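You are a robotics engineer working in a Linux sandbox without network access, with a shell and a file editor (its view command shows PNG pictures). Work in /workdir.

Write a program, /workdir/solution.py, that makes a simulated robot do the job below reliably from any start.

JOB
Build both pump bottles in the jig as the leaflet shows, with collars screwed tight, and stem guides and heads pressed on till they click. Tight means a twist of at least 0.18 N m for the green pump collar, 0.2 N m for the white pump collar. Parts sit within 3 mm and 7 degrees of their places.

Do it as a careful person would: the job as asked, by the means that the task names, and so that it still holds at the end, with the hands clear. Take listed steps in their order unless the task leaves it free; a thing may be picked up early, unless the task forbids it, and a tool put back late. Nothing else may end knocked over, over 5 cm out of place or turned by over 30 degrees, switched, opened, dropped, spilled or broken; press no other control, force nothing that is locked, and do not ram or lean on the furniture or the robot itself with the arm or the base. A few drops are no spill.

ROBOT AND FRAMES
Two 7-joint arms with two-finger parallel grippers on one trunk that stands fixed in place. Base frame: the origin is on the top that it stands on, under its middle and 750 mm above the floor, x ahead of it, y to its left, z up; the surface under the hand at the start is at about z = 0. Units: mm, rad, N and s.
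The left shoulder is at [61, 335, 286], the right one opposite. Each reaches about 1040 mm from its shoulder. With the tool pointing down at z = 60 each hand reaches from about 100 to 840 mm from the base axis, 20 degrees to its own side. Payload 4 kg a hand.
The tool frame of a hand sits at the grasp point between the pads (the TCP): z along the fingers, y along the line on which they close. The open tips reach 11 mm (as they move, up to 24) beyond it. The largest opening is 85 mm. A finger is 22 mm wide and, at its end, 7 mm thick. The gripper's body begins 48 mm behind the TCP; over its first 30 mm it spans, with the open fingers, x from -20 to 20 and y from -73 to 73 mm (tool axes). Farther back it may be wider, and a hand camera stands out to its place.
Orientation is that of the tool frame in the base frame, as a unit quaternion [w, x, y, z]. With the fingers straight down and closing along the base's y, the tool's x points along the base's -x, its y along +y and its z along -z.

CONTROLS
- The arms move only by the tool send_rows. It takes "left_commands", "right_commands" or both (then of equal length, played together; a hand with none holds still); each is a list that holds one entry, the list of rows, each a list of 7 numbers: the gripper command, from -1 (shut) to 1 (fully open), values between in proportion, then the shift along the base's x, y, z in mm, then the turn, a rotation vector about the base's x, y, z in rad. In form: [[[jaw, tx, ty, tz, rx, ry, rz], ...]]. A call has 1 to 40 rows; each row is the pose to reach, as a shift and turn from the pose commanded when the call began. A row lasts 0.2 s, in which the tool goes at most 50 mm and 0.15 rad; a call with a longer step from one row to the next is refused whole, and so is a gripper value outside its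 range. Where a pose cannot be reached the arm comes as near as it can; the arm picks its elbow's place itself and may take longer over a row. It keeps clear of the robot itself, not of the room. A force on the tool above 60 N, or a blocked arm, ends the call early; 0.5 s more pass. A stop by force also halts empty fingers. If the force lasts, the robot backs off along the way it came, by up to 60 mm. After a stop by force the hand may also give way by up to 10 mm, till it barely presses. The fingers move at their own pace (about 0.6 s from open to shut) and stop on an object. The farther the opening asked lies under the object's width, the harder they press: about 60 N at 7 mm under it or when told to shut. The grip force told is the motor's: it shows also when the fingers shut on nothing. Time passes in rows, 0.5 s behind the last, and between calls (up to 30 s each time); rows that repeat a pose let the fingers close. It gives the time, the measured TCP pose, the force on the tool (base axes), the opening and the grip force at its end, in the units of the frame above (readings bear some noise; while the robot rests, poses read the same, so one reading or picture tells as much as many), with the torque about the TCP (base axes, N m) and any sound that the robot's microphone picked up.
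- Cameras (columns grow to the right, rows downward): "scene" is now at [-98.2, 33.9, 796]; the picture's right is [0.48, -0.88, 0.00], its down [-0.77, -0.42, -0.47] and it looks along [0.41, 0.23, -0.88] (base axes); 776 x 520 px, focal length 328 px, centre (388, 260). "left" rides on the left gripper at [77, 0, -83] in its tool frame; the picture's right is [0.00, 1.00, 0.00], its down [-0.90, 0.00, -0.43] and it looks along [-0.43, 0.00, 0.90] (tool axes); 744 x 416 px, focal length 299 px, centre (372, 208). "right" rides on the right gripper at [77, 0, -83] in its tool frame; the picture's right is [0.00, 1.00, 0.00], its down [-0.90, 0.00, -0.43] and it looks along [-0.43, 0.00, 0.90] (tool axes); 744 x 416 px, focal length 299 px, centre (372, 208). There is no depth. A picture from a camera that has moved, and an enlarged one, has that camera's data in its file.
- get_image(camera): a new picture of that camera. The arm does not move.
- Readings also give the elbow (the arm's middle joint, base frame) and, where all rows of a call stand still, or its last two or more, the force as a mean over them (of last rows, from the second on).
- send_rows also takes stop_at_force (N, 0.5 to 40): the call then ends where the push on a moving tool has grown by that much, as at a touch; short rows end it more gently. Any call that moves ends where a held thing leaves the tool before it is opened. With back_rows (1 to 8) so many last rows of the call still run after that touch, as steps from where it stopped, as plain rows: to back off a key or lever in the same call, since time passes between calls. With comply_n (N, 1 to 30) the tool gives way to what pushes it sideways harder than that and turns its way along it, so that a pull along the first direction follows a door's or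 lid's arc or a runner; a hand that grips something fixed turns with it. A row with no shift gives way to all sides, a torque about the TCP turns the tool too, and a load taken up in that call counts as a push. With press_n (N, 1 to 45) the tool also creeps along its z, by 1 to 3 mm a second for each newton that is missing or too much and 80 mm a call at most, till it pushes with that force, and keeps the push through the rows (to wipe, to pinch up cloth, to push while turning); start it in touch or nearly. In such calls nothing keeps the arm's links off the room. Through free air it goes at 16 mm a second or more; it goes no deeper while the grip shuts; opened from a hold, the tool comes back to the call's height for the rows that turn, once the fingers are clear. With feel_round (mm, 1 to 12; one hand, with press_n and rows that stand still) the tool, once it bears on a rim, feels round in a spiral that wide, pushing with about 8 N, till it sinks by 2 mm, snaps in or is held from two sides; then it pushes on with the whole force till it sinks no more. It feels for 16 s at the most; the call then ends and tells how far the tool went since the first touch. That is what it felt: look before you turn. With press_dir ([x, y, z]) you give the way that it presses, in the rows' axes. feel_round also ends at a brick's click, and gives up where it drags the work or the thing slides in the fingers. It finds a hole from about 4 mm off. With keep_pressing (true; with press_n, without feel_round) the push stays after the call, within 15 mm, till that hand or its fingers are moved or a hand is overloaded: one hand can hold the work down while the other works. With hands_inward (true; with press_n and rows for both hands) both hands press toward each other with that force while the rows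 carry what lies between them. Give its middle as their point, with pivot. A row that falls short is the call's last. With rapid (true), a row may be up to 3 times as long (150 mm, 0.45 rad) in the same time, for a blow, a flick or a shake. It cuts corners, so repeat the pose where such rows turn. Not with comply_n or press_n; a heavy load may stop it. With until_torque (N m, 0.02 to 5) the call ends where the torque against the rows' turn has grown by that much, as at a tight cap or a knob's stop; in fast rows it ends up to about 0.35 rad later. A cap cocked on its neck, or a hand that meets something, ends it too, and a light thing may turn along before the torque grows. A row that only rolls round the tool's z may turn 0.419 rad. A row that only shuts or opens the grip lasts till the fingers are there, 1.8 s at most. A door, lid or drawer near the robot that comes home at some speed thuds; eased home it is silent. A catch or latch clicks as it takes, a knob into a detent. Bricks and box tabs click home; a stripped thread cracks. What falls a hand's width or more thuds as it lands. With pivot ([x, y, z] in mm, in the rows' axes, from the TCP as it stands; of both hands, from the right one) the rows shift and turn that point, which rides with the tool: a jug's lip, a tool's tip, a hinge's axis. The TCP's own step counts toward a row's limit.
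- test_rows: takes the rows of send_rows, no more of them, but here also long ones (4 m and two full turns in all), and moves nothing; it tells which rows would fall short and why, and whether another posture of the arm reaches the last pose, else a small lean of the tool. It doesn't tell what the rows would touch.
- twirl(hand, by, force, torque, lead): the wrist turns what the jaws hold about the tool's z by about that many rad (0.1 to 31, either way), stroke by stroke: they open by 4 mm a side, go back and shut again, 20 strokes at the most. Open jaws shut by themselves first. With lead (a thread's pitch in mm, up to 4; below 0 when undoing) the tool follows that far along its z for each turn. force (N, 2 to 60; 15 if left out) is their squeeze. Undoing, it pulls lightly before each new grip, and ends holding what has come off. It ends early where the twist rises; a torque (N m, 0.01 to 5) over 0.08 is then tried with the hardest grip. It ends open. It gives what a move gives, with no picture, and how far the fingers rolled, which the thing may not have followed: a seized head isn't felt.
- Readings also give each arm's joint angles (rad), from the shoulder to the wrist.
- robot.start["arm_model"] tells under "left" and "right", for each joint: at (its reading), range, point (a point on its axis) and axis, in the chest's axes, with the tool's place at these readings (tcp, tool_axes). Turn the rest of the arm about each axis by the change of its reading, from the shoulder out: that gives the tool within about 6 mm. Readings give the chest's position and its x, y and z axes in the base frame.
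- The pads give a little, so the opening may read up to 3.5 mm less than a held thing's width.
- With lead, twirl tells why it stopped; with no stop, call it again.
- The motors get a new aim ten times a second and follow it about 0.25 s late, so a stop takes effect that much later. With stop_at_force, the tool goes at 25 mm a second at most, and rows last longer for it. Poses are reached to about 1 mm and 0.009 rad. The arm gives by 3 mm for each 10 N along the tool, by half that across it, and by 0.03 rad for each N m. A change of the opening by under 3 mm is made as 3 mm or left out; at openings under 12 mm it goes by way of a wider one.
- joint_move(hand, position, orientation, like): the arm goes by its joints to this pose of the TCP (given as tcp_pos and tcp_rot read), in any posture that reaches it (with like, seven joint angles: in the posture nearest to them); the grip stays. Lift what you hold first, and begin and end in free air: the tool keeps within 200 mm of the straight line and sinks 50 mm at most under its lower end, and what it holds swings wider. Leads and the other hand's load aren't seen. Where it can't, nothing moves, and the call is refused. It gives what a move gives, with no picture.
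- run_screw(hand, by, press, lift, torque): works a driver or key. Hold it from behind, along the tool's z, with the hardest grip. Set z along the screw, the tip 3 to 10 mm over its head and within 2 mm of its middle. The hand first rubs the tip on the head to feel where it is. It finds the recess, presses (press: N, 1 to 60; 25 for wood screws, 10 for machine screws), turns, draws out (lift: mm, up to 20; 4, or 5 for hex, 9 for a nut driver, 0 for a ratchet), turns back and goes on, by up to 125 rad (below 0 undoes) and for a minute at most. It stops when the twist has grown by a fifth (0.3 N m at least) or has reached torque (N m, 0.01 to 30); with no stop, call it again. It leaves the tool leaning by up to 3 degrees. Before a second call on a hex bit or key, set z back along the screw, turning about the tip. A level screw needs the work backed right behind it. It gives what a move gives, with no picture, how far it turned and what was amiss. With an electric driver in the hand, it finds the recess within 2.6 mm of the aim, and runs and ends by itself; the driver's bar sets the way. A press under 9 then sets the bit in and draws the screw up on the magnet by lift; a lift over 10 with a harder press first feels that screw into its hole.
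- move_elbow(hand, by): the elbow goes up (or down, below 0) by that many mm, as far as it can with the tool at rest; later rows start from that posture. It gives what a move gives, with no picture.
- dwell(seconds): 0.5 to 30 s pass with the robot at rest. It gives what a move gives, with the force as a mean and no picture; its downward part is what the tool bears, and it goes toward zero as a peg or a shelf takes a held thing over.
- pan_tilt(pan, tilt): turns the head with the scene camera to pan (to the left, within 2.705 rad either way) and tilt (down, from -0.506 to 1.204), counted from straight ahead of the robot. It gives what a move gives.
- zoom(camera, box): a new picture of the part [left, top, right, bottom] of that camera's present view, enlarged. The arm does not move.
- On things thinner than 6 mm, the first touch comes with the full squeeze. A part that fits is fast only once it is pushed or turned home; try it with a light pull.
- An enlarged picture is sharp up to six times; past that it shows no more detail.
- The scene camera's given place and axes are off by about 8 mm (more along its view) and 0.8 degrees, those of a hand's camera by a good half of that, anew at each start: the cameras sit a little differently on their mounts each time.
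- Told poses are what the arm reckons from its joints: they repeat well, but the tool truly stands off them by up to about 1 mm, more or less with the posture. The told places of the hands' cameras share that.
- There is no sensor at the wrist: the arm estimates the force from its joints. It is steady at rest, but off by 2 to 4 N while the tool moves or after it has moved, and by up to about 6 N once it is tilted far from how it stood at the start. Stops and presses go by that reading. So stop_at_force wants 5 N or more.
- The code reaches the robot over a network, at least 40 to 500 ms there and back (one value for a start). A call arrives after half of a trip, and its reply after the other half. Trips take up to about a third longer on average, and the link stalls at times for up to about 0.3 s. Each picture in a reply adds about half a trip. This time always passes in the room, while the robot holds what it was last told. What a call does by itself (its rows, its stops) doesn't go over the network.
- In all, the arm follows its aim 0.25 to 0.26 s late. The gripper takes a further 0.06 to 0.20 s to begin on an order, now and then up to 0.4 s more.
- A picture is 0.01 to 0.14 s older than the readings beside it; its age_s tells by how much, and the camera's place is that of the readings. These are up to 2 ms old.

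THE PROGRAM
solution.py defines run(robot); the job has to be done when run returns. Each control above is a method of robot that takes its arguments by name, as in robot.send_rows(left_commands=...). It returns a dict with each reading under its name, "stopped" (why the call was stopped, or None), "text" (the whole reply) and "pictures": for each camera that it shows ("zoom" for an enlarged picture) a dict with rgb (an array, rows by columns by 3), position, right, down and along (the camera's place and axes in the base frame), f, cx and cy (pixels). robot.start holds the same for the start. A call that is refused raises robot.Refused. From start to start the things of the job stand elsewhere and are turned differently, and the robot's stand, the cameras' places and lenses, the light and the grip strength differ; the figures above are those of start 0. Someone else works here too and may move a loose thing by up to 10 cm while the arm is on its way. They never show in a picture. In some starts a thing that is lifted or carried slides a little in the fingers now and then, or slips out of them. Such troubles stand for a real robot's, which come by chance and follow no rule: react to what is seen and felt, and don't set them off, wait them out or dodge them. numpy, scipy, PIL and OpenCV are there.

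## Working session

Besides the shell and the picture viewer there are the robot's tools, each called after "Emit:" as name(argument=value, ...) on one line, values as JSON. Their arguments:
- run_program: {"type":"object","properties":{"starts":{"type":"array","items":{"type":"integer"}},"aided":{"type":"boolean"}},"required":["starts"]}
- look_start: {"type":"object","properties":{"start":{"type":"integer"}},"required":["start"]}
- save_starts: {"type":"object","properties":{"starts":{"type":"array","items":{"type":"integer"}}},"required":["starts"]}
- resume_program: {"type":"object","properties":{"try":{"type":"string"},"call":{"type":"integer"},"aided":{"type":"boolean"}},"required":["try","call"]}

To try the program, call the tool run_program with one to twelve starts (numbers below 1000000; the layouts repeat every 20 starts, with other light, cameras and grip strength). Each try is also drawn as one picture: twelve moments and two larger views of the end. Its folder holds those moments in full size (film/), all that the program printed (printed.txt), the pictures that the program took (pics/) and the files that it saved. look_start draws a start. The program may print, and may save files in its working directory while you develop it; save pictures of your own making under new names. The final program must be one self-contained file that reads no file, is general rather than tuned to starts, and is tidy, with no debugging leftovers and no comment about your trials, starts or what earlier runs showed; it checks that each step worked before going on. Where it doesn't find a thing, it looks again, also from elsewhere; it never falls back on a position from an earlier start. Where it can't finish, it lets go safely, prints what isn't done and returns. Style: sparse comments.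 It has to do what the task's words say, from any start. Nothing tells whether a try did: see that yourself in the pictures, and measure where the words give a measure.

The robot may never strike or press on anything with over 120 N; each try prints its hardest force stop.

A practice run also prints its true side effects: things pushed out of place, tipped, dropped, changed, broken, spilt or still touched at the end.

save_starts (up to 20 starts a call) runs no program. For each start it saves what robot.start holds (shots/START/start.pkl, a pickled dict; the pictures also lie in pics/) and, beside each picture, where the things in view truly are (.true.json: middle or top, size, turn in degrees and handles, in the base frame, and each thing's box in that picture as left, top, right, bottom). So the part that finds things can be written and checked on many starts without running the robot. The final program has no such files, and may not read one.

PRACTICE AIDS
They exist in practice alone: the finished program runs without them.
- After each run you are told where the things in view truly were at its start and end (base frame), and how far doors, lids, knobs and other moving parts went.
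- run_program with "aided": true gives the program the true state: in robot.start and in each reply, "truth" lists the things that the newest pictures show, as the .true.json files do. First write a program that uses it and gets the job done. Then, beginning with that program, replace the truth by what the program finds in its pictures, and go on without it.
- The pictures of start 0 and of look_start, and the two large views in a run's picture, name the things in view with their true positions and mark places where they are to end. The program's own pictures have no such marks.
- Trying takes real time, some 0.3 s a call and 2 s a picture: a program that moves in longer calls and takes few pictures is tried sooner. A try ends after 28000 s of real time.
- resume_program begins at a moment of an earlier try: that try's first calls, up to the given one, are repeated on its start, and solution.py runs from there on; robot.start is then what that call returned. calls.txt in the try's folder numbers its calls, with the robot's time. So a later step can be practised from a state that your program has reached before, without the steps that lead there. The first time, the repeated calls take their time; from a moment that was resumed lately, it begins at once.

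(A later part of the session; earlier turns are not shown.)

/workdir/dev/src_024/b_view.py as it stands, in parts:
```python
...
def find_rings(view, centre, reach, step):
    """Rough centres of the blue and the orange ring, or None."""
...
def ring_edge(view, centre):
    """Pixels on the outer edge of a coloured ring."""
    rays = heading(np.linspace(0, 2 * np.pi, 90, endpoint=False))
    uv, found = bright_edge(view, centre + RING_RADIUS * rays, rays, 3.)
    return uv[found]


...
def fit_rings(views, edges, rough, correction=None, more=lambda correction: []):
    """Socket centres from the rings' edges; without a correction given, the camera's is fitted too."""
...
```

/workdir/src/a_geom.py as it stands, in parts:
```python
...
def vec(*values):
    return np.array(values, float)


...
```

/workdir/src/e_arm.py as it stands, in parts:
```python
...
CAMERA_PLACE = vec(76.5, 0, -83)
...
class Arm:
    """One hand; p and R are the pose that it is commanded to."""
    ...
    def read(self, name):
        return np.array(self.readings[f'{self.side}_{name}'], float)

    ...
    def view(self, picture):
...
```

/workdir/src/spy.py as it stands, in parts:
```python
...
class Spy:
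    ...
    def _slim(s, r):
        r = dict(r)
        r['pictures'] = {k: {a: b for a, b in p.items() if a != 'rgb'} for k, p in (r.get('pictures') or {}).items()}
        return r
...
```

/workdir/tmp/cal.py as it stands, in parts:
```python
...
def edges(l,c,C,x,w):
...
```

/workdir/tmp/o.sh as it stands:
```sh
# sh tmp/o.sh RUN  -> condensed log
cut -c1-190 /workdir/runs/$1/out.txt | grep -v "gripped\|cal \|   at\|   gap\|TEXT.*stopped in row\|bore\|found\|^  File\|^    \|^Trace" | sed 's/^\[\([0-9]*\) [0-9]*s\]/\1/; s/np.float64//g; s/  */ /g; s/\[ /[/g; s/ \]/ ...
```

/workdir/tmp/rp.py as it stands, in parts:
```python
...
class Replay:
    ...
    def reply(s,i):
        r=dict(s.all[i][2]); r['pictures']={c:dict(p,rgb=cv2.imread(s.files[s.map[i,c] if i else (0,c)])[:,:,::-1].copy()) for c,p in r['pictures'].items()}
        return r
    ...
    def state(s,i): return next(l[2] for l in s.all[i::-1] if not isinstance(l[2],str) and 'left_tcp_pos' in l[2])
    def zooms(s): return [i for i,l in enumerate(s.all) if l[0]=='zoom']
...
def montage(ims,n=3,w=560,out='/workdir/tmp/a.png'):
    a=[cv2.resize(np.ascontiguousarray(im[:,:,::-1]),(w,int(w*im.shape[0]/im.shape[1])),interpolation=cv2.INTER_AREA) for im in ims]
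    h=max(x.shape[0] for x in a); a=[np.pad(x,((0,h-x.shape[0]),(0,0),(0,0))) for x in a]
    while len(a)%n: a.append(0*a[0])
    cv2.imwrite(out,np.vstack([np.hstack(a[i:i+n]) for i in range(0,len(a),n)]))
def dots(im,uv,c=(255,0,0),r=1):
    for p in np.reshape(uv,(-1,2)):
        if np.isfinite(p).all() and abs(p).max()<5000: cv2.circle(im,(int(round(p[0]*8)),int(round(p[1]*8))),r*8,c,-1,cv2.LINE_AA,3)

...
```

```bash
cd /workdir && sh tmp/o.sh 025_start201 | grep -v felt | sed -n '28,75p'; ls runs/025_start201; ls runs/ | grep -v _start | head
```

```text
164 take spring right cost 0.5 slant 0.00 26.6 [280.13 26.79 5.5] [0.59 -0.6 0. -0. -0. -0.] 0.65
171 in hand False [-1. -0.5 0.] 1.0 [-0.35 0.2 0.04 0. -0.01 -0.]
171 sight [0.8 0.2 0.] 0.85 [278.65 297.84]
183 take spring right cost 4.8 slant 1.32 26.6 [320.56 0.21 6.79] [0.01 0. -0. -0. 0. 0.01] 0.78
192 in hand False [0. 0. 0.03] 0.94 [-0.05 -0. 0.19 -0. 0.01 -0.02]
192 sight [-0.2 1. 0.] 0.87 [276.32 203.34]
214 take piston left cost 0.4 slant 0.00 21.0 [361.44 4.35 6.01] [-0.92 0.43 -0. -0. -0. 0.] 0.93
221 in hand False [0. 0. -0.03] 0.85 [-0.04 0.04 0.02 -0. -0. 0.]
221 sight [-0.9 -0.4 0.] 0.89 [277.75 297.44]
230 check piston [0.09 -0.09 -2.36 0. 0. 0.] 0.76
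the piston has not stayed in its place
238 TROUBLE
245 take piston left cost 0.3 slant 0.00 21.0 [345.67 48.47 6.01] [-0.1 0.27 -0. -0. -0. -0.] 0.91
252 in hand False [0. 0. -0.03] 0.87 [-0.07 -0.17 0.09 -0. -0.01 -0.]
252 sight [0. 0.4 0.] 0.85 [277.75 297.84]
272 in hand False [0.5 -0.5 -0.03] 0.9 [0.05 0.06 0.23 -0. -0.01 0.]
272 sight [-0.5 -0.9 0.] 0.84 [277.25 296.94]
292 in hand False [-0.5 1. 0.] 0.9 [-0.04 0.05 0.12 -0. -0.01 0.]
292 sight [-0.2 -0.2 0.] 0.85 [277.05 296.74]
the piston does not go in
311 TROUBLE
316 in hand False [0. 0. 0.] 0.88 [-0.06 0.09 0.06 0. -0. 0.]
316 sight [0.1 0.6 0.] 0.86 [277.15 297.34]
336 in hand False [0. 0. 0.] 0.87 [-0.04 0.02 0.03 0. -0. 0.]
336 sight [-0.2 0.3 0.] 0.86 [276.95 297.64]
356 in hand False [0. 0. 0.] 0.86 [-0.02 -0. 0.03 0. -0. 0.]
356 sight [0.1 -0.6 0.] 0.87 [277.05 297.04]
the piston does not go in
375 TROUBLE
379 in hand False [0. 0. 0.] 0.84 [0.03 0.16 0.04 0. -0. 0.]
382 set down piston [417.51 249.96 -0.89] [417.44 249.84 0.]
389 take piston left cost 0.3 slant 0.00 21.0 [417.29 250.67 0.02] [-0.23 0.72 0. -0. -0. -0.] 0.96
396 in hand False [0. 0.5 -0.03] 0.87 [-0.04 0.12 0.01 -0. -0. -0.]
396 sight [-0.5 0.6 0.] 0.84 [276.55 297.64]
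416 in hand False [0. 0.5 -0.03] 0.9 [0. -0.04 0.07 -0. -0. -0.]
416 sight [0.1 -0.2 0.] 0.84 [276.65 297.44]
436 in hand False [0. 0.5 -0.03] 0.87 [-0.01 -0.04 0.06 -0. -0. -0.]
436 sight [0.2 -0.1 0.] 0.84 [276.85 297.34]
the piston does not go in
455 TROUBLE
459 in hand False [0. 0.5 -0.03] 0.85 [-0.05 0.02 -0.03 -0. -0. 0.]
459 sight [0. 0.2 0.] 0.85 [276.85 297.54]
479 in hand False [0. 0. -0.03] 0.86 [-0.03 0.01 -0.01 -0. -0. 0.]
479 sight [0.1 -0.5 0.] 0.84 [276.95 297.04]
499 in hand False [0. 0. -0.03] 0.85 [0.01 0. 0.08 -0. -0. 0.]
499 sight [0.2 0.8 0.] 0.86 [277.15 297.84]
the piston does not go in
518 TROUBLE
calls.txt
film
film.png
log.pkl
out.txt
pics
printed.txt
solution.py
```

```bash
cd /workdir && grep -A4 "check piston" runs/025_start201/out.txt | head; grep -h "check" runs/025_*/out.txt | sed 's/.*check //; s/\[.*\]//' | awk '{k=$(NF-1); a[k]=a[k]" "$NF} END{for(k in a) print k, a[k]}'; echo; grep -n "" runs/025_start206/out.txt | cut -c1-170 | sed -n '1,70p'
```

```text
[230 530s]    check piston [ 0.09 -0.09 -2.36  0.    0.    0.  ] 0.76
[238 551s] found piston [320.5  320.79  22.17] [ 0.11 -0.99  0.04] 0.84
the piston has not stayed in its place
[238 551s] TROUBLE
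[245 571s] take piston left cost 0.3 slant 0.00 21.0 [345.67  48.47   6.01] [-0.1   0.27 -0.   -0.   -0.   -0.  ] 0.91
guide  0.66 0.53 0.75 0.77 0.65 0.66 0.65
piston  0.76 0.82 0.8 0.81 0.76 0.84 0.95 0.8 0.84 0.78 0.85
chamber  0.88 0.88 0.88 0.9 0.88 0.9 0.81 0.86 0.85 0.87 0.88 0.87 0.85 0.89 0.88 0.89 0.85 0.87 0.91 0.9 0.87 0.88
head  0.84 0.74 0.83 0.77 0.89 0.78
bottle  0.89 0.88 0.84 0.89 0.86 0.9 0.84 0.92 0.85 0.9 0.84 0.88 0.83 0.89 0.88 0.87 0.87 0.91 0.81 0.89 0.88 0.89
collar  0.95 0.88 0.95 0.81 0.92 0.84 0.92 0.86 0.94 0.83

1:[4 15s] cal right [235.96 138.18 170.78] [ 1.33  0.55 -0.01  1.6  -0.22  0.96  1.45] True
2:[6 18s] cal right [233.54 304.02 169.81] [ 1.41  0.9  -0.02  0.92 -0.19  1.26  1.45] True
3:[9 30s] cal right [336.13 290.62 170.38] [ 1.05  1.11  0.05  0.46  0.15  1.61 -1.66] True
4:[11 33s] cal right [345.24 141.95 167.86] [ 0.93  0.81 -0.    1.11  0.18  1.4  -2.26] True
5:[11 33s] fit [334.64 223.47 240.64 223.59] [  0.18 -51.2  228.74   0.01  -0.08  -0.02] [ 0.   -0.07  0.13] 0.06
6:[19 54s] found spring [347.06  26.6   12.8 ] [-1.    0.04 -0.  ] 0.55
7:[19 54s] found spring [476.75  52.85  31.5 ] [ 0. -0.  1.] 0.47
8:[22 85s] cal left [341.09 104.32 169.79] [-0.59  0.42 -0.01  1.83 -0.1   1.08  2.6 ] True
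9:[24 89s] cal left [348.23 278.47 166.87] [ 0.53  0.53 -0.94  1.96  0.35  1.15  2.56] True
10:[26 99s] cal left [269.14 278.6  178.69] [-0.06  0.01 -0.17  2.33 -0.01  0.84 -0.22] True
11:[28 103s] cal left [235.96 111.   170.51] [-0.99  0.08 -0.07  2.32  0.28  0.66 -1.28] True
12:[28 103s] fit [278.21 297.28 278.31 203.28] [-3.05 -2.84 -2.32  0.06 -0.26  0.63] [ 0.   -0.02  0.  ] 0.112
13:[36 120s] found chamber [423.4  415.49  15.01] [-0. -0.  1.] 0.89
14:[36 120s] found chamber [423.47 485.62  15.03] [-0. -0.  1.] 0.88
15:[36 120s] found brown bottle [328.71 488.28   6.06] [-0. -0.  1.] 0.8
16:[36 120s] found blue bottle [231.92 450.59   4.97] [-0.18 -0.    0.98] 0.76
17:[45 157s] gone spring [347.06  26.6   12.8 ]
18:[45 157s] found spring [343.37  37.44  12.8 ] [-1.    0.02  0.  ] 0.56
19:[53 180s] gone spring [476.75  52.85  31.5 ]
20:[53 180s] found spring [345.33  75.66   6.46] [-0.24 -0.11  0.96] 0.66
21:[85 280s] found white collar [295.07  82.17  20.67] [-1.    0.02 -0.  ] 0.46
22:[93 311s] gone white collar [295.07  82.17  20.67]
23:Traceback (most recent call last):
24:  File "solution.py", line 2009, in run
25:    try: _run(_spy)
26:         ~~~~^^^^^^
27:  File "solution.py", line 1969, in run
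28:    job.build()
29:    ~~~~~~~~~^^
30:  File "solution.py", line 1952, in build
31:    if not self.persist(self.install, kind, pump):
32:           ~~~~~~~~~~~~^^^^^^^^^^^^^^^^^^^^^^^^^^
33:  File "solution.py", line 1689, in persist
34:    step(*arguments)
35:    ~~~~^^^^^^^^^^^^
36:  File "solution.py", line 1852, in install
37:    self.put_in(arm or self.fetch(kind, pump), pump)
38:                       ~~~~~~~~~~^^^^^^^^^^^^
39:  File "solution.py", line 1836, in fetch
40:    return self.take(options)
41:           ~~~~~~~~~^^^^^^^^^
42:  File "solution.py", line 1576, in take
43:    views = [self.study(arm, [part], 20)]
44:             ~~~~~~~~~~^^^^^^^^^^^^^^^^^
45:  File "solution.py", line 1541, in study
46:    return develop(arm.look(np.concatenate([X + margin * way for way in CIRCLE[::12]])), parts[0].middle())
47:  File "solution.py", line 541, in develop
48:    ripple = blurred(abs(light - cv2.medianBlur(np.uint8(light * 40), 2 * int(1.5 * scale + .5) + 1) / np.float32(40)), 1.2 * scale)
49:                                 ~~~~~~~~~~~~~~^^^^^^^^^^^^^^^^^^^^^^^^^^^^^^^^^^^^^^^^^^^^^^^^^^^^^
50:cv2.error: OpenCV(4.12.0) /io/opencv/modules/imgproc/src/median_blur.simd.hpp:242: error: (-215:Assertion failed) k < 16 in function 'medianBlur_8u_O1'
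51:
52:[120 429s] cpu 104
```

```bash
cd /workdir && cat > tmp/c1.py <<'E'
from tmp.rp import *
r=Replay('025_start206')
a=Arm(r,'right',dict(r.start)); views=[];edges=[];ims=[]
jig=vec(278,250,0)
for i in r.zooms()[:4]:
    a.readings=r.state(i); v=a.view(r.reply(i)['pictures']['zoom'])
    rough=find_rings(v,jig,140,1.); print(rough.ravel())
    e=[ring_edge(v,c) for c in rough]; views.append(v); edges.append(e); print([len(x) for x in e])
    im=v.rgb.copy(); [dots(im,x,(255,0,0),2) for x in e]; ims.append(im)
print(fit_rings(views,edges,rough))
montage(ims,2,700)
E
OMP_NUM_THREADS=1 python3 -m tmp.c1
```

```text
[291. 289.  32. 295. 389.  32.]
[77, 36]
[277. 298.  32. 277. 198.  32.]
[64, 59]
[279. 297.  32. 279. 197.  32.]
[67, 58]
[293. 199.  32. 220. 251.  32.]
[51, 41]
(array([[334.59, 223.38,  32.  ],
       [240.59, 223.56,  32.  ]]), array([  0.22, -51.17, 228.74,  -0.  ,  -0.03,  -0.01]), np.float64(0.03140952313304268))
```

View /workdir/tmp/a.png

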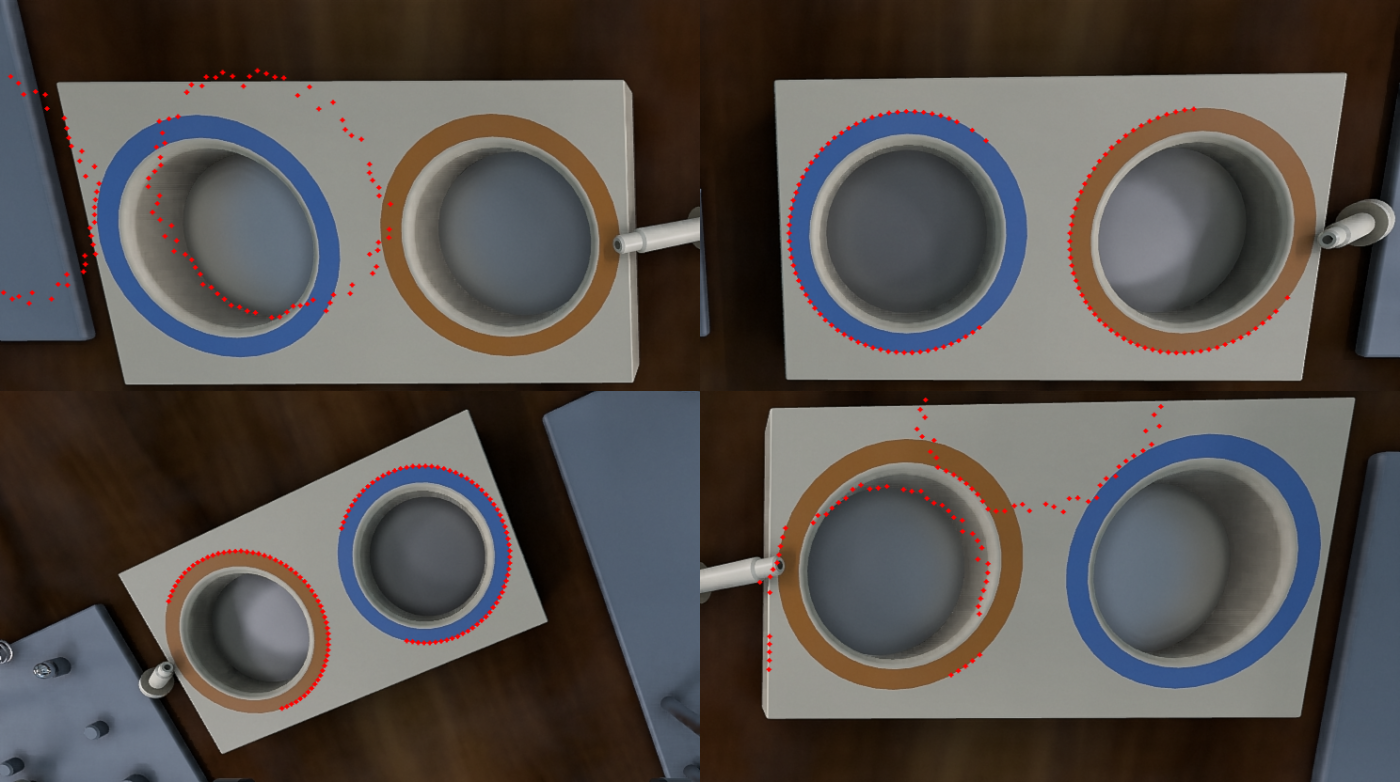

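```bash
cd /workdir && cat > tmp/c1.py <<'E'
from tmp.rp import *
for d in sorted(glob.glob('runs/02[45]_*')):
    r=Replay(d)
    F=[[vec(*map(float,x.split())) for x in m] for m in re.findall(r'fit \[(.*?)\] \[(.*?)\] \[(.*?)\]',open(d+'/out.txt').read())]
    row=[]
    for k,f in zip(('right','left'),F):
        a=Arm(r,k,dict(r.start)); P=r.start['pictures'][k]
        told=(vec(*P['position'])-a.p)@a.R
        row+=[told-CAMERA_PLACE,a.mount@f[1][:3], round(P['f'])]
    print(d[-3:],*row)
E
OMP_NUM_THREADS=1 python3 -m tmp.c1
```

```text
100 [ 0.6   1.21 -0.2 ] [ 1.4  0.2 -2.5] 299 [0.  0.7 0.4] [ 3.97  2.72 -1.86] 299
106 [-0.4 -1.4 -0.2] [2.56 3.96 0.86] 299 [ 0.8 -0.8  0.4] [ 0.24 -0.42 10.37] 299
121 [ 1.8  -0.46 -0.2 ] [ 0.15 -4.12  0.78] 299 [0.8 0.4 0.2] [ 1.48 -3.7  -4.68] 299
t15 [ 0.   1.2 -0.1] [-1.59 -4.68 -3.86] 299 [0.   0.13 0.5 ] [ 5.97 -0.97 -4.56] 299
t19 [ 1.03 -1.1  -0.26] [ 0.76 -1.11 -3.2 ] 299 [1.03 0.06 0.34] [-2.79 -1.66 -2.97] 299
rt9 [ 0.99  1.54 -0.3 ] [-1.43  3.31  4.55] 299 [-0.17  0.71  0.51] [-2.39 -2.12  1.27] 299
200 [ 0.9 -1.9 -0.5] [0.17 1.03 5.83] 299 [ 1.  -0.3  0.5] [-3.69 -4.95  6.77] 299
201 [ 0.8 -1.5 -0.1] [0.3  2.18 3.45] 299 [ 1.4  -0.26  0.8 ] [-5.2  -1.31  1.96] 299
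203 [-0.7   1.21 -0.2 ] [-0.18 -1.42  6.12] 299 [-0.57  0.2   0.35] [-2.38 -6.13  0.18] 299
205 [-1.2 -0.1 -0.2] [ 1.23 -1.26  1.14] 299 [ 0.   -0.73  0.4 ] [ 1.41 -3.37 -8.41] 299
206 [-0.76 -1.68 -0.36] [-52.71   0.45 228.4 ] 299 [ 0.8  -0.98  0.6 ] [ 3.56 -3.05 -0.86] 299
208 [-0.2 -1.4 -0.1] [ 1.18  1.53 -3.74] 299 [ 0.7 -0.6  0.3] [2.15 0.44 0.59] 299
209 [ 0.6  1.4 -0.4] [ 0.48 -0.52 -2.57] 299 [-0.2   0.63  0.4 ] [0.36 2.68 2.38] 299
210 [-1.3  -0.15  0.3 ] [-4.24 -0.63  7.55] 299 [-0.16 -0.55  0.25] [ 0.44 -2.72 -5.91] 299
211 [-0.87  0.45 -0.15] [ 3.56  0.05 -7.62] 299 [-0.4  -0.72  0.1 ] [-2.62  0.28  1.42] 299
212 [ 0.7  -1.18 -0.1 ] [ 1.34 -2.57  0.74] 299 [ 0.9 -0.1  0.5] [-3.33  5.77  3.8 ] 299
213 [ 1.47 -1.08 -0.32] [-5.6  -5.95  5.95] 299 [1.2  0.02 0.2 ] [ 3.73 -1.6  -4.51] 299
215 [ 1.3 -0.9 -0.6] [-1.28 -0.3  -0.45] 299 [1.17 0.43 0.35] [ 2.11 -0.7   5.79] 299
```

```bash
cd /workdir && grep -n "" runs/025_start203/out.txt | cut -c1-230 | tail -48 | head -28; grep -h refused runs/02[345]_*/out.txt | cut -c1-200 | sed 's/^\[.*s\]//' | sort | uniq -c; tail -12 runs/025_start208/out.txt | grep Stopped
```

```text
128:[451 891s]    in hand False [-0.5  0.   0. ] 0.72 [-0.31 -0.06 -0.27 -0.    0.   -0.  ]
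129:[451 891s]    sight [-0.9  0.6  0. ] 0.79 [225.76 253.78]
130:[454 898s]    felt [0. 0.] [0.37 0.42] 129.6 [ 0.3 -0.1  1.2]
131:[456 902s]    felt [-0.38 -0.41] [-0.3  -0.09] 129.7 [0.  0.6 1. ]
132:[458 905s]    felt [ 0.25 -0.65] [ 0.47 -0.18] 129.6 [0.1 1.2 1.3]
133:[460 908s]    felt [-0.77  0.3 ] [-0.36  0.28] 130.8 [0.6 0.5 1.5]
134:[462 912s]    felt [-0.42 -1.04] [-0.12 -0.77] 130.7 [0.4 0.8 0.3]
135:[464 915s]    felt [-0.43  0.76] [0.08 1.03] 129.6 [0.2 0.  1.2]
136:[466 919s]    felt [-1.47 -0.45] [-0.8   0.56] 131.0 [-0.8  0.5  0.8]
137:[468 922s]    felt [-1.32 -0.94] [-0.96 -0.33] 130.8 [-0.6  1.3  0.9]
138:[471 925s]    in hand False [0. 0. 0.] 0.75 [ 0.02  0.04 -0.09 -0.   -0.    0.  ]
139:[471 925s]    sight [ 0.1 -0.5  0. ] 0.8 [225.86 253.28]
140:[474 932s]    felt [0. 0.] [0.25 0.03] 128.9 [-0.4  0.8  0.7]
141:[476 936s]    felt [-0.53 -0.01] [-0.57  0.15] 129.9 [0.  0.4 0.2]
142:[478 939s]    felt [-0.07 -0.66] [0.38 0.03] 129.7 [0.8 0.7 1.4]
143:[480 942s]    felt [-0.36 -1.02] [-0.42 -0.54] 131.1 [-0.2  0.8  0.9]
144:[482 947s]    felt [-0.12  0.53] [0.48 0.76] 124.8 [1.1 2.1 0.5]
145:[484 950s]    felt [ 0.4  -1.07] [ 0.97 -0.48] 121.3 [0.9 1.3 5.6]
146:[490 956s]    check white collar [ 1.65 -0.9   0.95 -0.    0.    0.  ] 0.88
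147:[490 956s] screw plan 3.5 left [-0.4  -0.69  0.61] [-1.44  0.42  0.    2.31  0.53  1.26  0.26] [-0. -0.  1.] [ 0.99  0.88  0.75  1.   -0.56  1.44  0.04] 0.98
148:[495 984s]    hold 56.9 15.5 [-1.   1.6  3.7]
149:[497 986s] refused it found no way there; nothing moved
150:[499 989s] refused it found no way there; nothing moved
151:[500 989s] refused it found no way there; nothing moved
152:[502 991s] refused it found no way there; nothing moved
153:[503 991s] refused it found no way there; nothing moved
154:[505 993s] refused it found no way there; nothing moved
155:the right arm finds no free way
      7  refused it found no way there; nothing moved
Stopped: the white guide cannot be gripped.
```

```bash
cd /workdir && cat > tmp/c1.py <<'E'
from tmp.rp import *
r=Replay('025_start203')
for i in range(490,524):
    n,k,rep=r.all[i]
    s=r.state(i)
    if n=='joint_move': print(i,n,k['hand'],vec(*k['position']),vec(*k['like']),'->',rep if isinstance(rep,str) else vec(*rep[k['hand']+'_joint angles']))
    else: print(i,n,[x for x in k],vec(*s['left_tcp_pos']),s['left_finger_gap'],vec(*s['right_tcp_pos']),vec(*s['left_elbow']))
E
OMP_NUM_THREADS=1 python3 -m tmp.c1 | cut -c1-220
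```

```text
490 joint_move right [ 435.27 -330.    763.81] [ 0.   -0.42 -0.    1.35 -0.    0.95  1.08] -> [ 0.03 -0.42  0.02  1.35  0.02  0.95  1.07]
491 send_rows ['left_commands'] [435.  329.7 763.8] 84.8 [ 435.5 -330.4  763.6] [-111.1  335.   669.8]
492 joint_move left [222.28 247.08 193.41] [1.44 0.42 0.   2.31 0.53 1.26 0.26] -> [ 1.41  0.43 -0.04  2.31  0.55  1.27  0.24]
493 send_rows ['left_commands', 'stop_at_force'] [222.6 246.8  63.3] 84.8 [ 435.5 -330.4  763.6] [107.   18.  564.1]
494 send_rows ['left_commands'] [222.6 246.8  63.6] 56.9 [ 435.5 -330.5  763.6] [107.   18.  564.1]
495 send_rows ['right_commands'] [222.6 246.8  63.6] 56.9 [ 435.5 -330.4  763.6] [107.   18.  564.1]
496 joint_move right [225.86 253.28 202.52] [ 0.99  0.88 -0.75  1.    0.56  1.44 -0.04] -> it found no way there; nothing moved
497 joint_move right [490.74  31.72 492.79] [ 0.52  0.23 -0.37  1.18  0.29  1.21  0.52] -> [ 0.51  0.24 -0.38  1.16  0.29  1.22  0.52]
498 joint_move right [225.86 253.28 202.52] [ 0.99  0.88 -0.75  1.    0.56  1.44 -0.04] -> it found no way there; nothing moved
499 joint_move right [225.86 253.28 202.52] [ 0.99  0.88 -0.75  1.    0.56  1.44 -0.04] -> it found no way there; nothing moved
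500 joint_move right [381.91 172.66 345.77] [ 0.76  0.55 -0.56  1.09  0.43  1.35  0.24] -> [ 0.78  0.57 -0.54  1.07  0.42  1.35  0.25]
501 joint_move right [225.86 253.28 202.52] [ 0.99  0.88 -0.75  1.    0.56  1.44 -0.04] -> it found no way there; nothing moved
502 joint_move right [225.86 253.28 202.52] [ 0.99  0.88 -0.75  1.    0.56  1.44 -0.04] -> it found no way there; nothing moved
503 joint_move right [304.87 219.8  272.91] [ 0.89  0.72 -0.65  1.04  0.49  1.41  0.11] -> [ 0.91  0.73 -0.62  1.02  0.49  1.41  0.11]
504 joint_move right [225.86 253.28 202.52] [ 0.99  0.88 -0.75  1.    0.56  1.44 -0.04] -> it found no way there; nothing moved
505 dwell ['seconds'] [222.6 246.7  63.6] 56.9 [305.2 220.  272.9] [106.8  18.1 565.1]
506 dwell ['seconds'] [222.6 246.7  63.6] 56.9 [305.2 219.9 272.8] [106.8  18.1 565.1]
507 send_rows ['left_commands'] [222.6 246.8  63.5] 70.8 [305.3 219.8 272.8] [106.8  18.1 565.1]
508 send_rows ['left_commands'] [221.6 247.6 202.5] 70.8 [305.2 219.9 272.8] [ 94.1 170.2 674. ]
509 dwell ['seconds'] [221.7 247.4 202.3] 70.8 [305.2 219.9 272.8] [ 94. 169. 673.]
510 dwell ['seconds'] [221.7 247.4 202.3] 70.8 [305.3 219.8 272.8] [ 94. 169. 673.]
511 dwell ['seconds'] [221.7 247.4 202.3] 70.8 [305.2 219.8 272.8] [ 94. 169. 673.]
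512 dwell ['seconds'] [221.7 247.4 202.3] 70.8 [305.3 219.8 272.8] [ 94. 169. 673.]
513 dwell ['seconds'] [221.7 247.4 202.3] 70.8 [305.3 219.8 272.8] [ 94. 169. 673.]
514 dwell ['seconds'] [221.7 247.4 202.3] 70.8 [305.3 219.8 272.8] [ 94. 169. 673.]
515 dwell ['seconds'] [221.7 247.4 202.3] 70.8 [305.2 219.8 272.8] [ 94. 169. 673.]
516 dwell ['seconds'] [221.7 247.4 202.3] 70.8 [305.3 219.8 272.8] [ 94. 169. 673.]
517 dwell ['seconds'] [221.7 247.4 202.3] 70.8 [305.3 219.8 272.8] [ 94. 169. 673.]
518 dwell ['seconds'] [221.7 247.4 202.3] 70.8 [305.2 219.8 272.8] [ 94. 169. 673.]
519 dwell ['seconds'] [221.7 247.4 202.3] 70.8 [305.2 219.8 272.8] [ 94. 169. 673.]
520 dwell ['seconds'] [221.7 247.4 202.3] 70.8 [305.3 219.8 272.8] [ 94. 169. 673.]
521 dwell ['seconds'] [221.7 247.4 202.3] 70.8 [305.3 219.8 272.8] [ 94. 169. 673.]
522 dwell ['seconds'] [221.7 247.4 202.3] 70.8 [305.2 219.8 272.8] [ 94. 169. 673.]
  File "<frozen runpy>", line 203, in _run_module_as_main
  File "<frozen runpy>", line 88, in _run_code
  File "/workdir/tmp/c1.py", line 4, in <module>
    n,k,rep=r.all[i]
            ~~~~~^^^
IndexError: list index out of range
```

```bash
cd /workdir && grep "found\|take\|gone\|board\|set down\|Stopped" runs/025_start208/out.txt | cut -c1-170; grep -n "^== 8\|^start 8\|^8" tmp/all.txt | head; cat tmp/dry.py
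```

```text
[19 51s] board [351.87  61.59] 243.20118980220812 126.57406809319788 0.5025836847872888
[19 51s] found green guide [317.03 -18.85   0.  ] [0. 0. 1.] 0.98
[19 51s] found green head [443.98 -17.7   -0.  ] [-0.  0.  1.] 0.96
[19 51s] found white head [428.06  37.92   6.  ] [ 0. -0.  1.] 0.92
[19 51s] found green collar [379.88 125.13   5.  ] [-0.    0.34  0.94] 0.91
[19 51s] found white guide [231.62 186.7   18.57] [-0.73 -0.    0.69] 0.88
[19 51s] found piston [331.98  24.89   6.02] [ 0. -0.  1.] 0.8
[19 51s] found white collar [236.3   -9.27   3.64] [-0.07 -0.19  0.98] 0.77
[19 51s] found piston [286.08 124.32   2.19] [-0.04  0.72  0.69] 0.75
[19 51s] found spring [368.92 -17.56  -0.5 ] [ 0. -0.  1.] 0.97
[19 51s] found spring [323.34 122.56   6.8 ] [-0.09  1.   -0.  ] 0.72
[38 121s] found chamber [422.68 485.15  15.01] [-0. -0.  1.] 0.91
[38 121s] found chamber [422.72 415.19  15.  ] [-0. -0.  1.] 0.89
[38 121s] found brown bottle [345.94 496.48   6.18] [ 0.   -0.01  1.  ] 0.83
[38 121s] found blue bottle [229.92 433.4    5.15] [-0.17 -0.    0.99] 0.76
[43 145s] take green collar left cost 1.5 slant 0.25 42.1 [379.78 125.14   6.17] [-0.1   0.03  1.16 -0.    0.   -0.  ] 0.5
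[55 180s] take blue bottle left cost 1.4 slant 0.50 37.0 [230.   432.61   3.84] [-0.66 -0.41 -1.44 -0.01 -0.01 -0.  ] 0.67
[76 219s] take brown bottle left cost 1.1 slant 0.25 37.0 [345.97 495.61   6.17] [ 0.06 -0.84 -0.01 -0.    0.    0.  ] 0.63
[97 255s] take chamber left cost 1.1 slant 0.00 32.6 [422.96 414.59  14.99] [ 0.19 -0.6  -0.01 -0.   -0.   -0.  ] 0.83
[117 289s] take chamber left cost 1.4 slant 0.25 32.6 [422.87 484.8   15.  ] [ 0.16 -0.37 -0.    0.   -0.   -0.  ] 0.91
[137 325s] take ball left cost 2.0 slant 0.00 21.8 [251.91  25.59  13.1 ] [-1.28  0.62 -0.    0.   -0.    0.  ] 0.69
[157 357s] take ball right cost 2.7 slant 0.00 21.8 [252.75  85.28  13.1 ] [ 0.41 -0.07 -0.    0.   -0.   -0.  ] 0.56
[176 396s] take spring right cost 0.2 slant 0.00 26.6 [369.07 -17.72  -0.49] [ 0.15 -0.16  0.    0.   -0.   -0.  ] 0.69
[196 434s] take spring left cost 6.7 slant 1.08 26.6 [320.77 150.15   6.8 ] [ 0.03 -1.8   0.    0.   -0.   -0.01] 0.7
[206 461s] take spring left cost 6.6 slant 1.57 26.6 [323.32 120.13   6.8 ] [-0.22 -0.65 -0.    0.    0.    0.02] 0.66
[231 513s] take piston left cost 0.3 slant 0.00 21.0 [332.76  25.41   6.02] [ 0.78  0.53  0.   -0.    0.    0.  ] 0.93
[251 552s] take piston left cost 3.5 slant 1.08 21.0 [286.21 123.91   2.69] [-0.08 -0.13  0.2  -0.02 -0.01  0.01] 0.83
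[275 599s] found green collar [442.73 154.6    0.  ] [-0.  0.  1.] 0.99
[280 611s] take green collar right cost 0.3 slant 0.00 42.1 [442.72 154.52   0.01] [-0.   -0.08  0.01 -0.    0.   -0.  ] 1.0
[395 812s] take white collar left cost 1.1 slant 0.00 42.1 [236.48  -8.43   3.92] [0.22 0.53 0.23 0.03 0.   0.  ] 0.97
[405 831s]    set down white collar [217.56 -69.76   0.7 ] [217.6  -69.99   0.  ]
[412 841s] take white collar left cost 0.3 slant 0.00 42.1 [217.26 -69.39   0.03] [-0.3   0.38  0.01 -0.   -0.    0.  ] 1.0
[569 1097s] take green guide left cost 1.2 slant 0.00 36.6 [317.06 -18.96   0.  ] [ 0.03 -0.11  0.   -0.    0.   -0.  ] 0.98
Stopped: the white guide cannot be gripped.
137:8 [489.5, 539.6, 300.4] [376.0, 14.4, 338.1] [0.613, 0.873]
from tmp.rp import *
import tmp.rp as m
from tmp.sim import Dry
def cached(s):
    c=pickle.load(open(f'tmp/scene{s}.pkl','rb')); j=Job(Dry(s%20)); j.set_jig(c['sockets']); j.borders=c['borders']
    def mk(t,d):
        o=object.__new__(getattr(m,t)); o.__dict__.update(d); return o
    j.fittings={k:[mk(*x) for x in v] for k,v in c['fit'].items()}; j.fence()
    j.loose=[Part(KINDS[k],*a) for k,*a in c['loose']]
    j.pumps=[Pump(g,t,k) for (g,t),k in zip(COLOURS,j.sockets)]
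    return j
class DJ(Job):
    def take(j,options):
        plan=min(options,key=lambda p:p.cost); a=plan.arm; j.make_way(a); j.go(a,*plan.start); j.forget(plan.part)
        a.held=plan.part.carried(np.zeros(3),np.eye(3)); a.held.foot,a.held.R=-plan.grip[1].T@plan.grip[0],plan.grip[1].T
        j.o.append(f"{plan.part.kind.name[:2]}{a.side[0].upper()} {plan.cost:.1f} s{lean(-plan.grip[1][:,2]):.1f}"+('n' if plan.opening<plan.part.kind.width+10 else '')); return a
    def set_down(j,a):
        w=j.bring(a,onto_table(a.held.kind,*j.free_spots(a.p))); j.loose.append(Part(a.held.kind,a.held.colour,w.foot,w.axes)); a.held=None; j.o[-1]+=f' ASIDE{w.foot[:2].round()}'
    def shove(j,options):
        cost,a,part,start,p=min(options,key=lambda o:o[0]); j.make_way(a); j.go(a,*start); part.foot=part.foot+(SHOVE-5)*start[1][:,1]; j.o.append(f'SHOVE{a.side[0]} {cost:.1f} {start[1][:,1:].T.ravel()}')
    def put_in(j,a,pump):
        k=a.held.kind; j.bring(a,into_pump(k,pump.axis,j.spout_axes),pump.parts.values()); a.held=None; pump.parts[k]=pump.fitted(k,j.spout_axes)
        if k in (BALL,SPRING):
            try: a.vantage(vec(*pump.axis,MOUTH),190,UP,ALL_ROUND,j.solids(a),[0])
            except Trouble: j.o[-1]+=' NOBORE'
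if __name__=='__main__':
  for s in map(int,sys.argv[1:]):
    m.note=lambda *a:None
    j=cached(s); j.__class__=DJ; j.o=[]; t=time.time()
    try:
        j.tidy(); j.o.append('tidied %d'%(time.time()-t))
        for kind in ORDER:
            for pump in j.pumps: j.put_in(j.fetch(kind,pump),pump)
    except (Trouble,Hopeless) as e: j.o.append('!!'+str(e))
    print(s,' | '.join(j.o),round(time.time()-t),flush=True)
```

```bash
cd /workdir && sh tmp/o.sh 025_start213 | grep -v felt | sed -n '/take spring/,$p' | head -50; cat > tmp/c1.py <<'E'
from tmp.rp import *
ims=[]
for run,idx in (('025_start213',None),('025_start211',(224,244)),('025_start205',(51,59))):
    r=Replay(run)
    if idx is None:
        t=open(r.dir+'/out.txt').read(); t=t[t.index('bore spring'):]
        idx=[int(x) for x in re.findall(r'\[(\d+) \d+s\]\s+sight',t)]; idx=[idx[0],idx[1],idx[3],idx[4],idx[-1]]
    for i in idx:
        v=r.view(i-1); im=v.rgb.copy(); cv2.putText(im,'%s %d'%(run[-3:],i),(3,25),0,.9,(255,0,0),2); ims.append(im)
montage(ims,3,600)
E
OMP_NUM_THREADS=1 python3 -m tmp.c1
```

```text
183 take spring right cost 0.1 slant 0.00 26.6 [362.72 121.39 5.51] [1.22 0.29 0. 0. 0. -0.] 0.75
190 in hand False [0. 0. 0.] 0.97 [-0.07 0.07 0.06 0. -0. 0.]
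190 sight [-0.7 -0.3 0.] 0.84 [277.34 297.98]
204 take spring right cost 0.2 slant 0.00 26.6 [316.72 60.1 5.51] [0.65 0.18 0. -0. 0. -0.] 0.63
211 in hand True [-0.5 0. -0.27] 0.94 [-0.51 0.14 -0.24 -0. -0.27 -0.]
211 sight [0.1 0.3 0.] 0.84 [277.02 202.98]
231 in hand False [0. 0.5 0.] 0.96 [-0.03 -0.11 0.09 0. -0. 0.]
231 sight [-0.3 1.7 0.] 0.84 [276.72 204.68]
251 in hand False [0. 0. 0.] 0.94 [0.03 0.27 -0.02 0. 0. 0.]
251 sight [-0.4 0.5 0.] 0.83 [276.32 205.18]
the spring does not go in
270 TROUBLE
275 in hand False [0. 0.5 0.] 0.94 [0.28 -0. 0.25 -0. -0. -0.]
275 sight [0.7 -0.6 0.] 0.85 [277.02 204.58]
295 in hand False [1. -1.5 -0.03] 0.97 [0.02 0.17 -0.02 0. 0. 0.]
295 sight [0.1 -0.1 0.] 0.85 [277.12 204.48]
315 in hand False [0. 1. 0.09] 0.97 [0.01 0.02 -0.01 -0. 0. -0.]
315 sight [-0.1 0.3 0.] 0.85 [277.02 204.78]
the spring does not go in
334 TROUBLE
338 in hand False [0. 0. 0.] 0.94 [-0.02 0.03 -0.07 0. 0. 0.]
341 set down spring [417.72 251.04 -1.06] [417.91 250.86 -0.5]
348 take spring right cost 0.7 slant 0.25 26.6 [414.65 247.33 -0.48] [-3.07 -3.71 -0. 0. -0. -0.] 0.44
the spring is not between the fingers
351 TROUBLE
369 take spring left cost 3.6 slant 1.32 26.6 [407.24 228.57 6.8] [-0.05 -0.87 -0. 0. -0. 0.01] 0.64
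377 in hand True [-2. 4. 0.] 0.69 [-2.59 -0.04 5.06 -0. -0.01 0.01]
377 sight [1.2 1.4 0.] 0.86 [278.22 206.18]
397 in hand False [-0.5 1.5 0.] 0.75 [-0.11 -0.08 -0.07 -0. 0. 0.]
397 sight [-0.2 0.3 0.] 0.87 [278.02 206.48]
417 in hand False [-0.5 1. 0.] 0.77 [-0.15 0.01 0.07 0. -0. -0.]
417 sight [0.1 -0.6 0.] 0.86 [278.12 205.88]
the spring does not go in
436 TROUBLE
440 in hand False [-0.5 1. 0.03] 0.79 [-0.06 -0.02 0.09 0. -0. -0.]
440 sight [-0.3 1. 0.] 0.86 [277.82 206.88]
460 in hand False [-0.5 1. 0.] 0.79 [-0.13 0.02 0.13 -0. -0. 0.]
460 sight [0.3 -0.1 0.] 0.88 [278.12 206.78]
480 in hand False [-2. 0.5 0.] 0.79 [-0.02 -0. 0.03 0. -0. -0.01]
480 sight [-0.3 -0.5 0.] 0.87 [277.82 206.28]
the spring does not go in
499 TROUBLE
the spring cannot be put down with this grip
501 TROUBLE
the spring cannot be put down with this grip
503 TROUBLE
Stopped: the spring will not go into the brown pump.
Not done on the blue bottle: piston, collar, guide, head, tightening the collar.
Not done on the brown bottle: spring, piston, collar, guide, head, tightening the collar.
the spring cannot be put down with this grip
```

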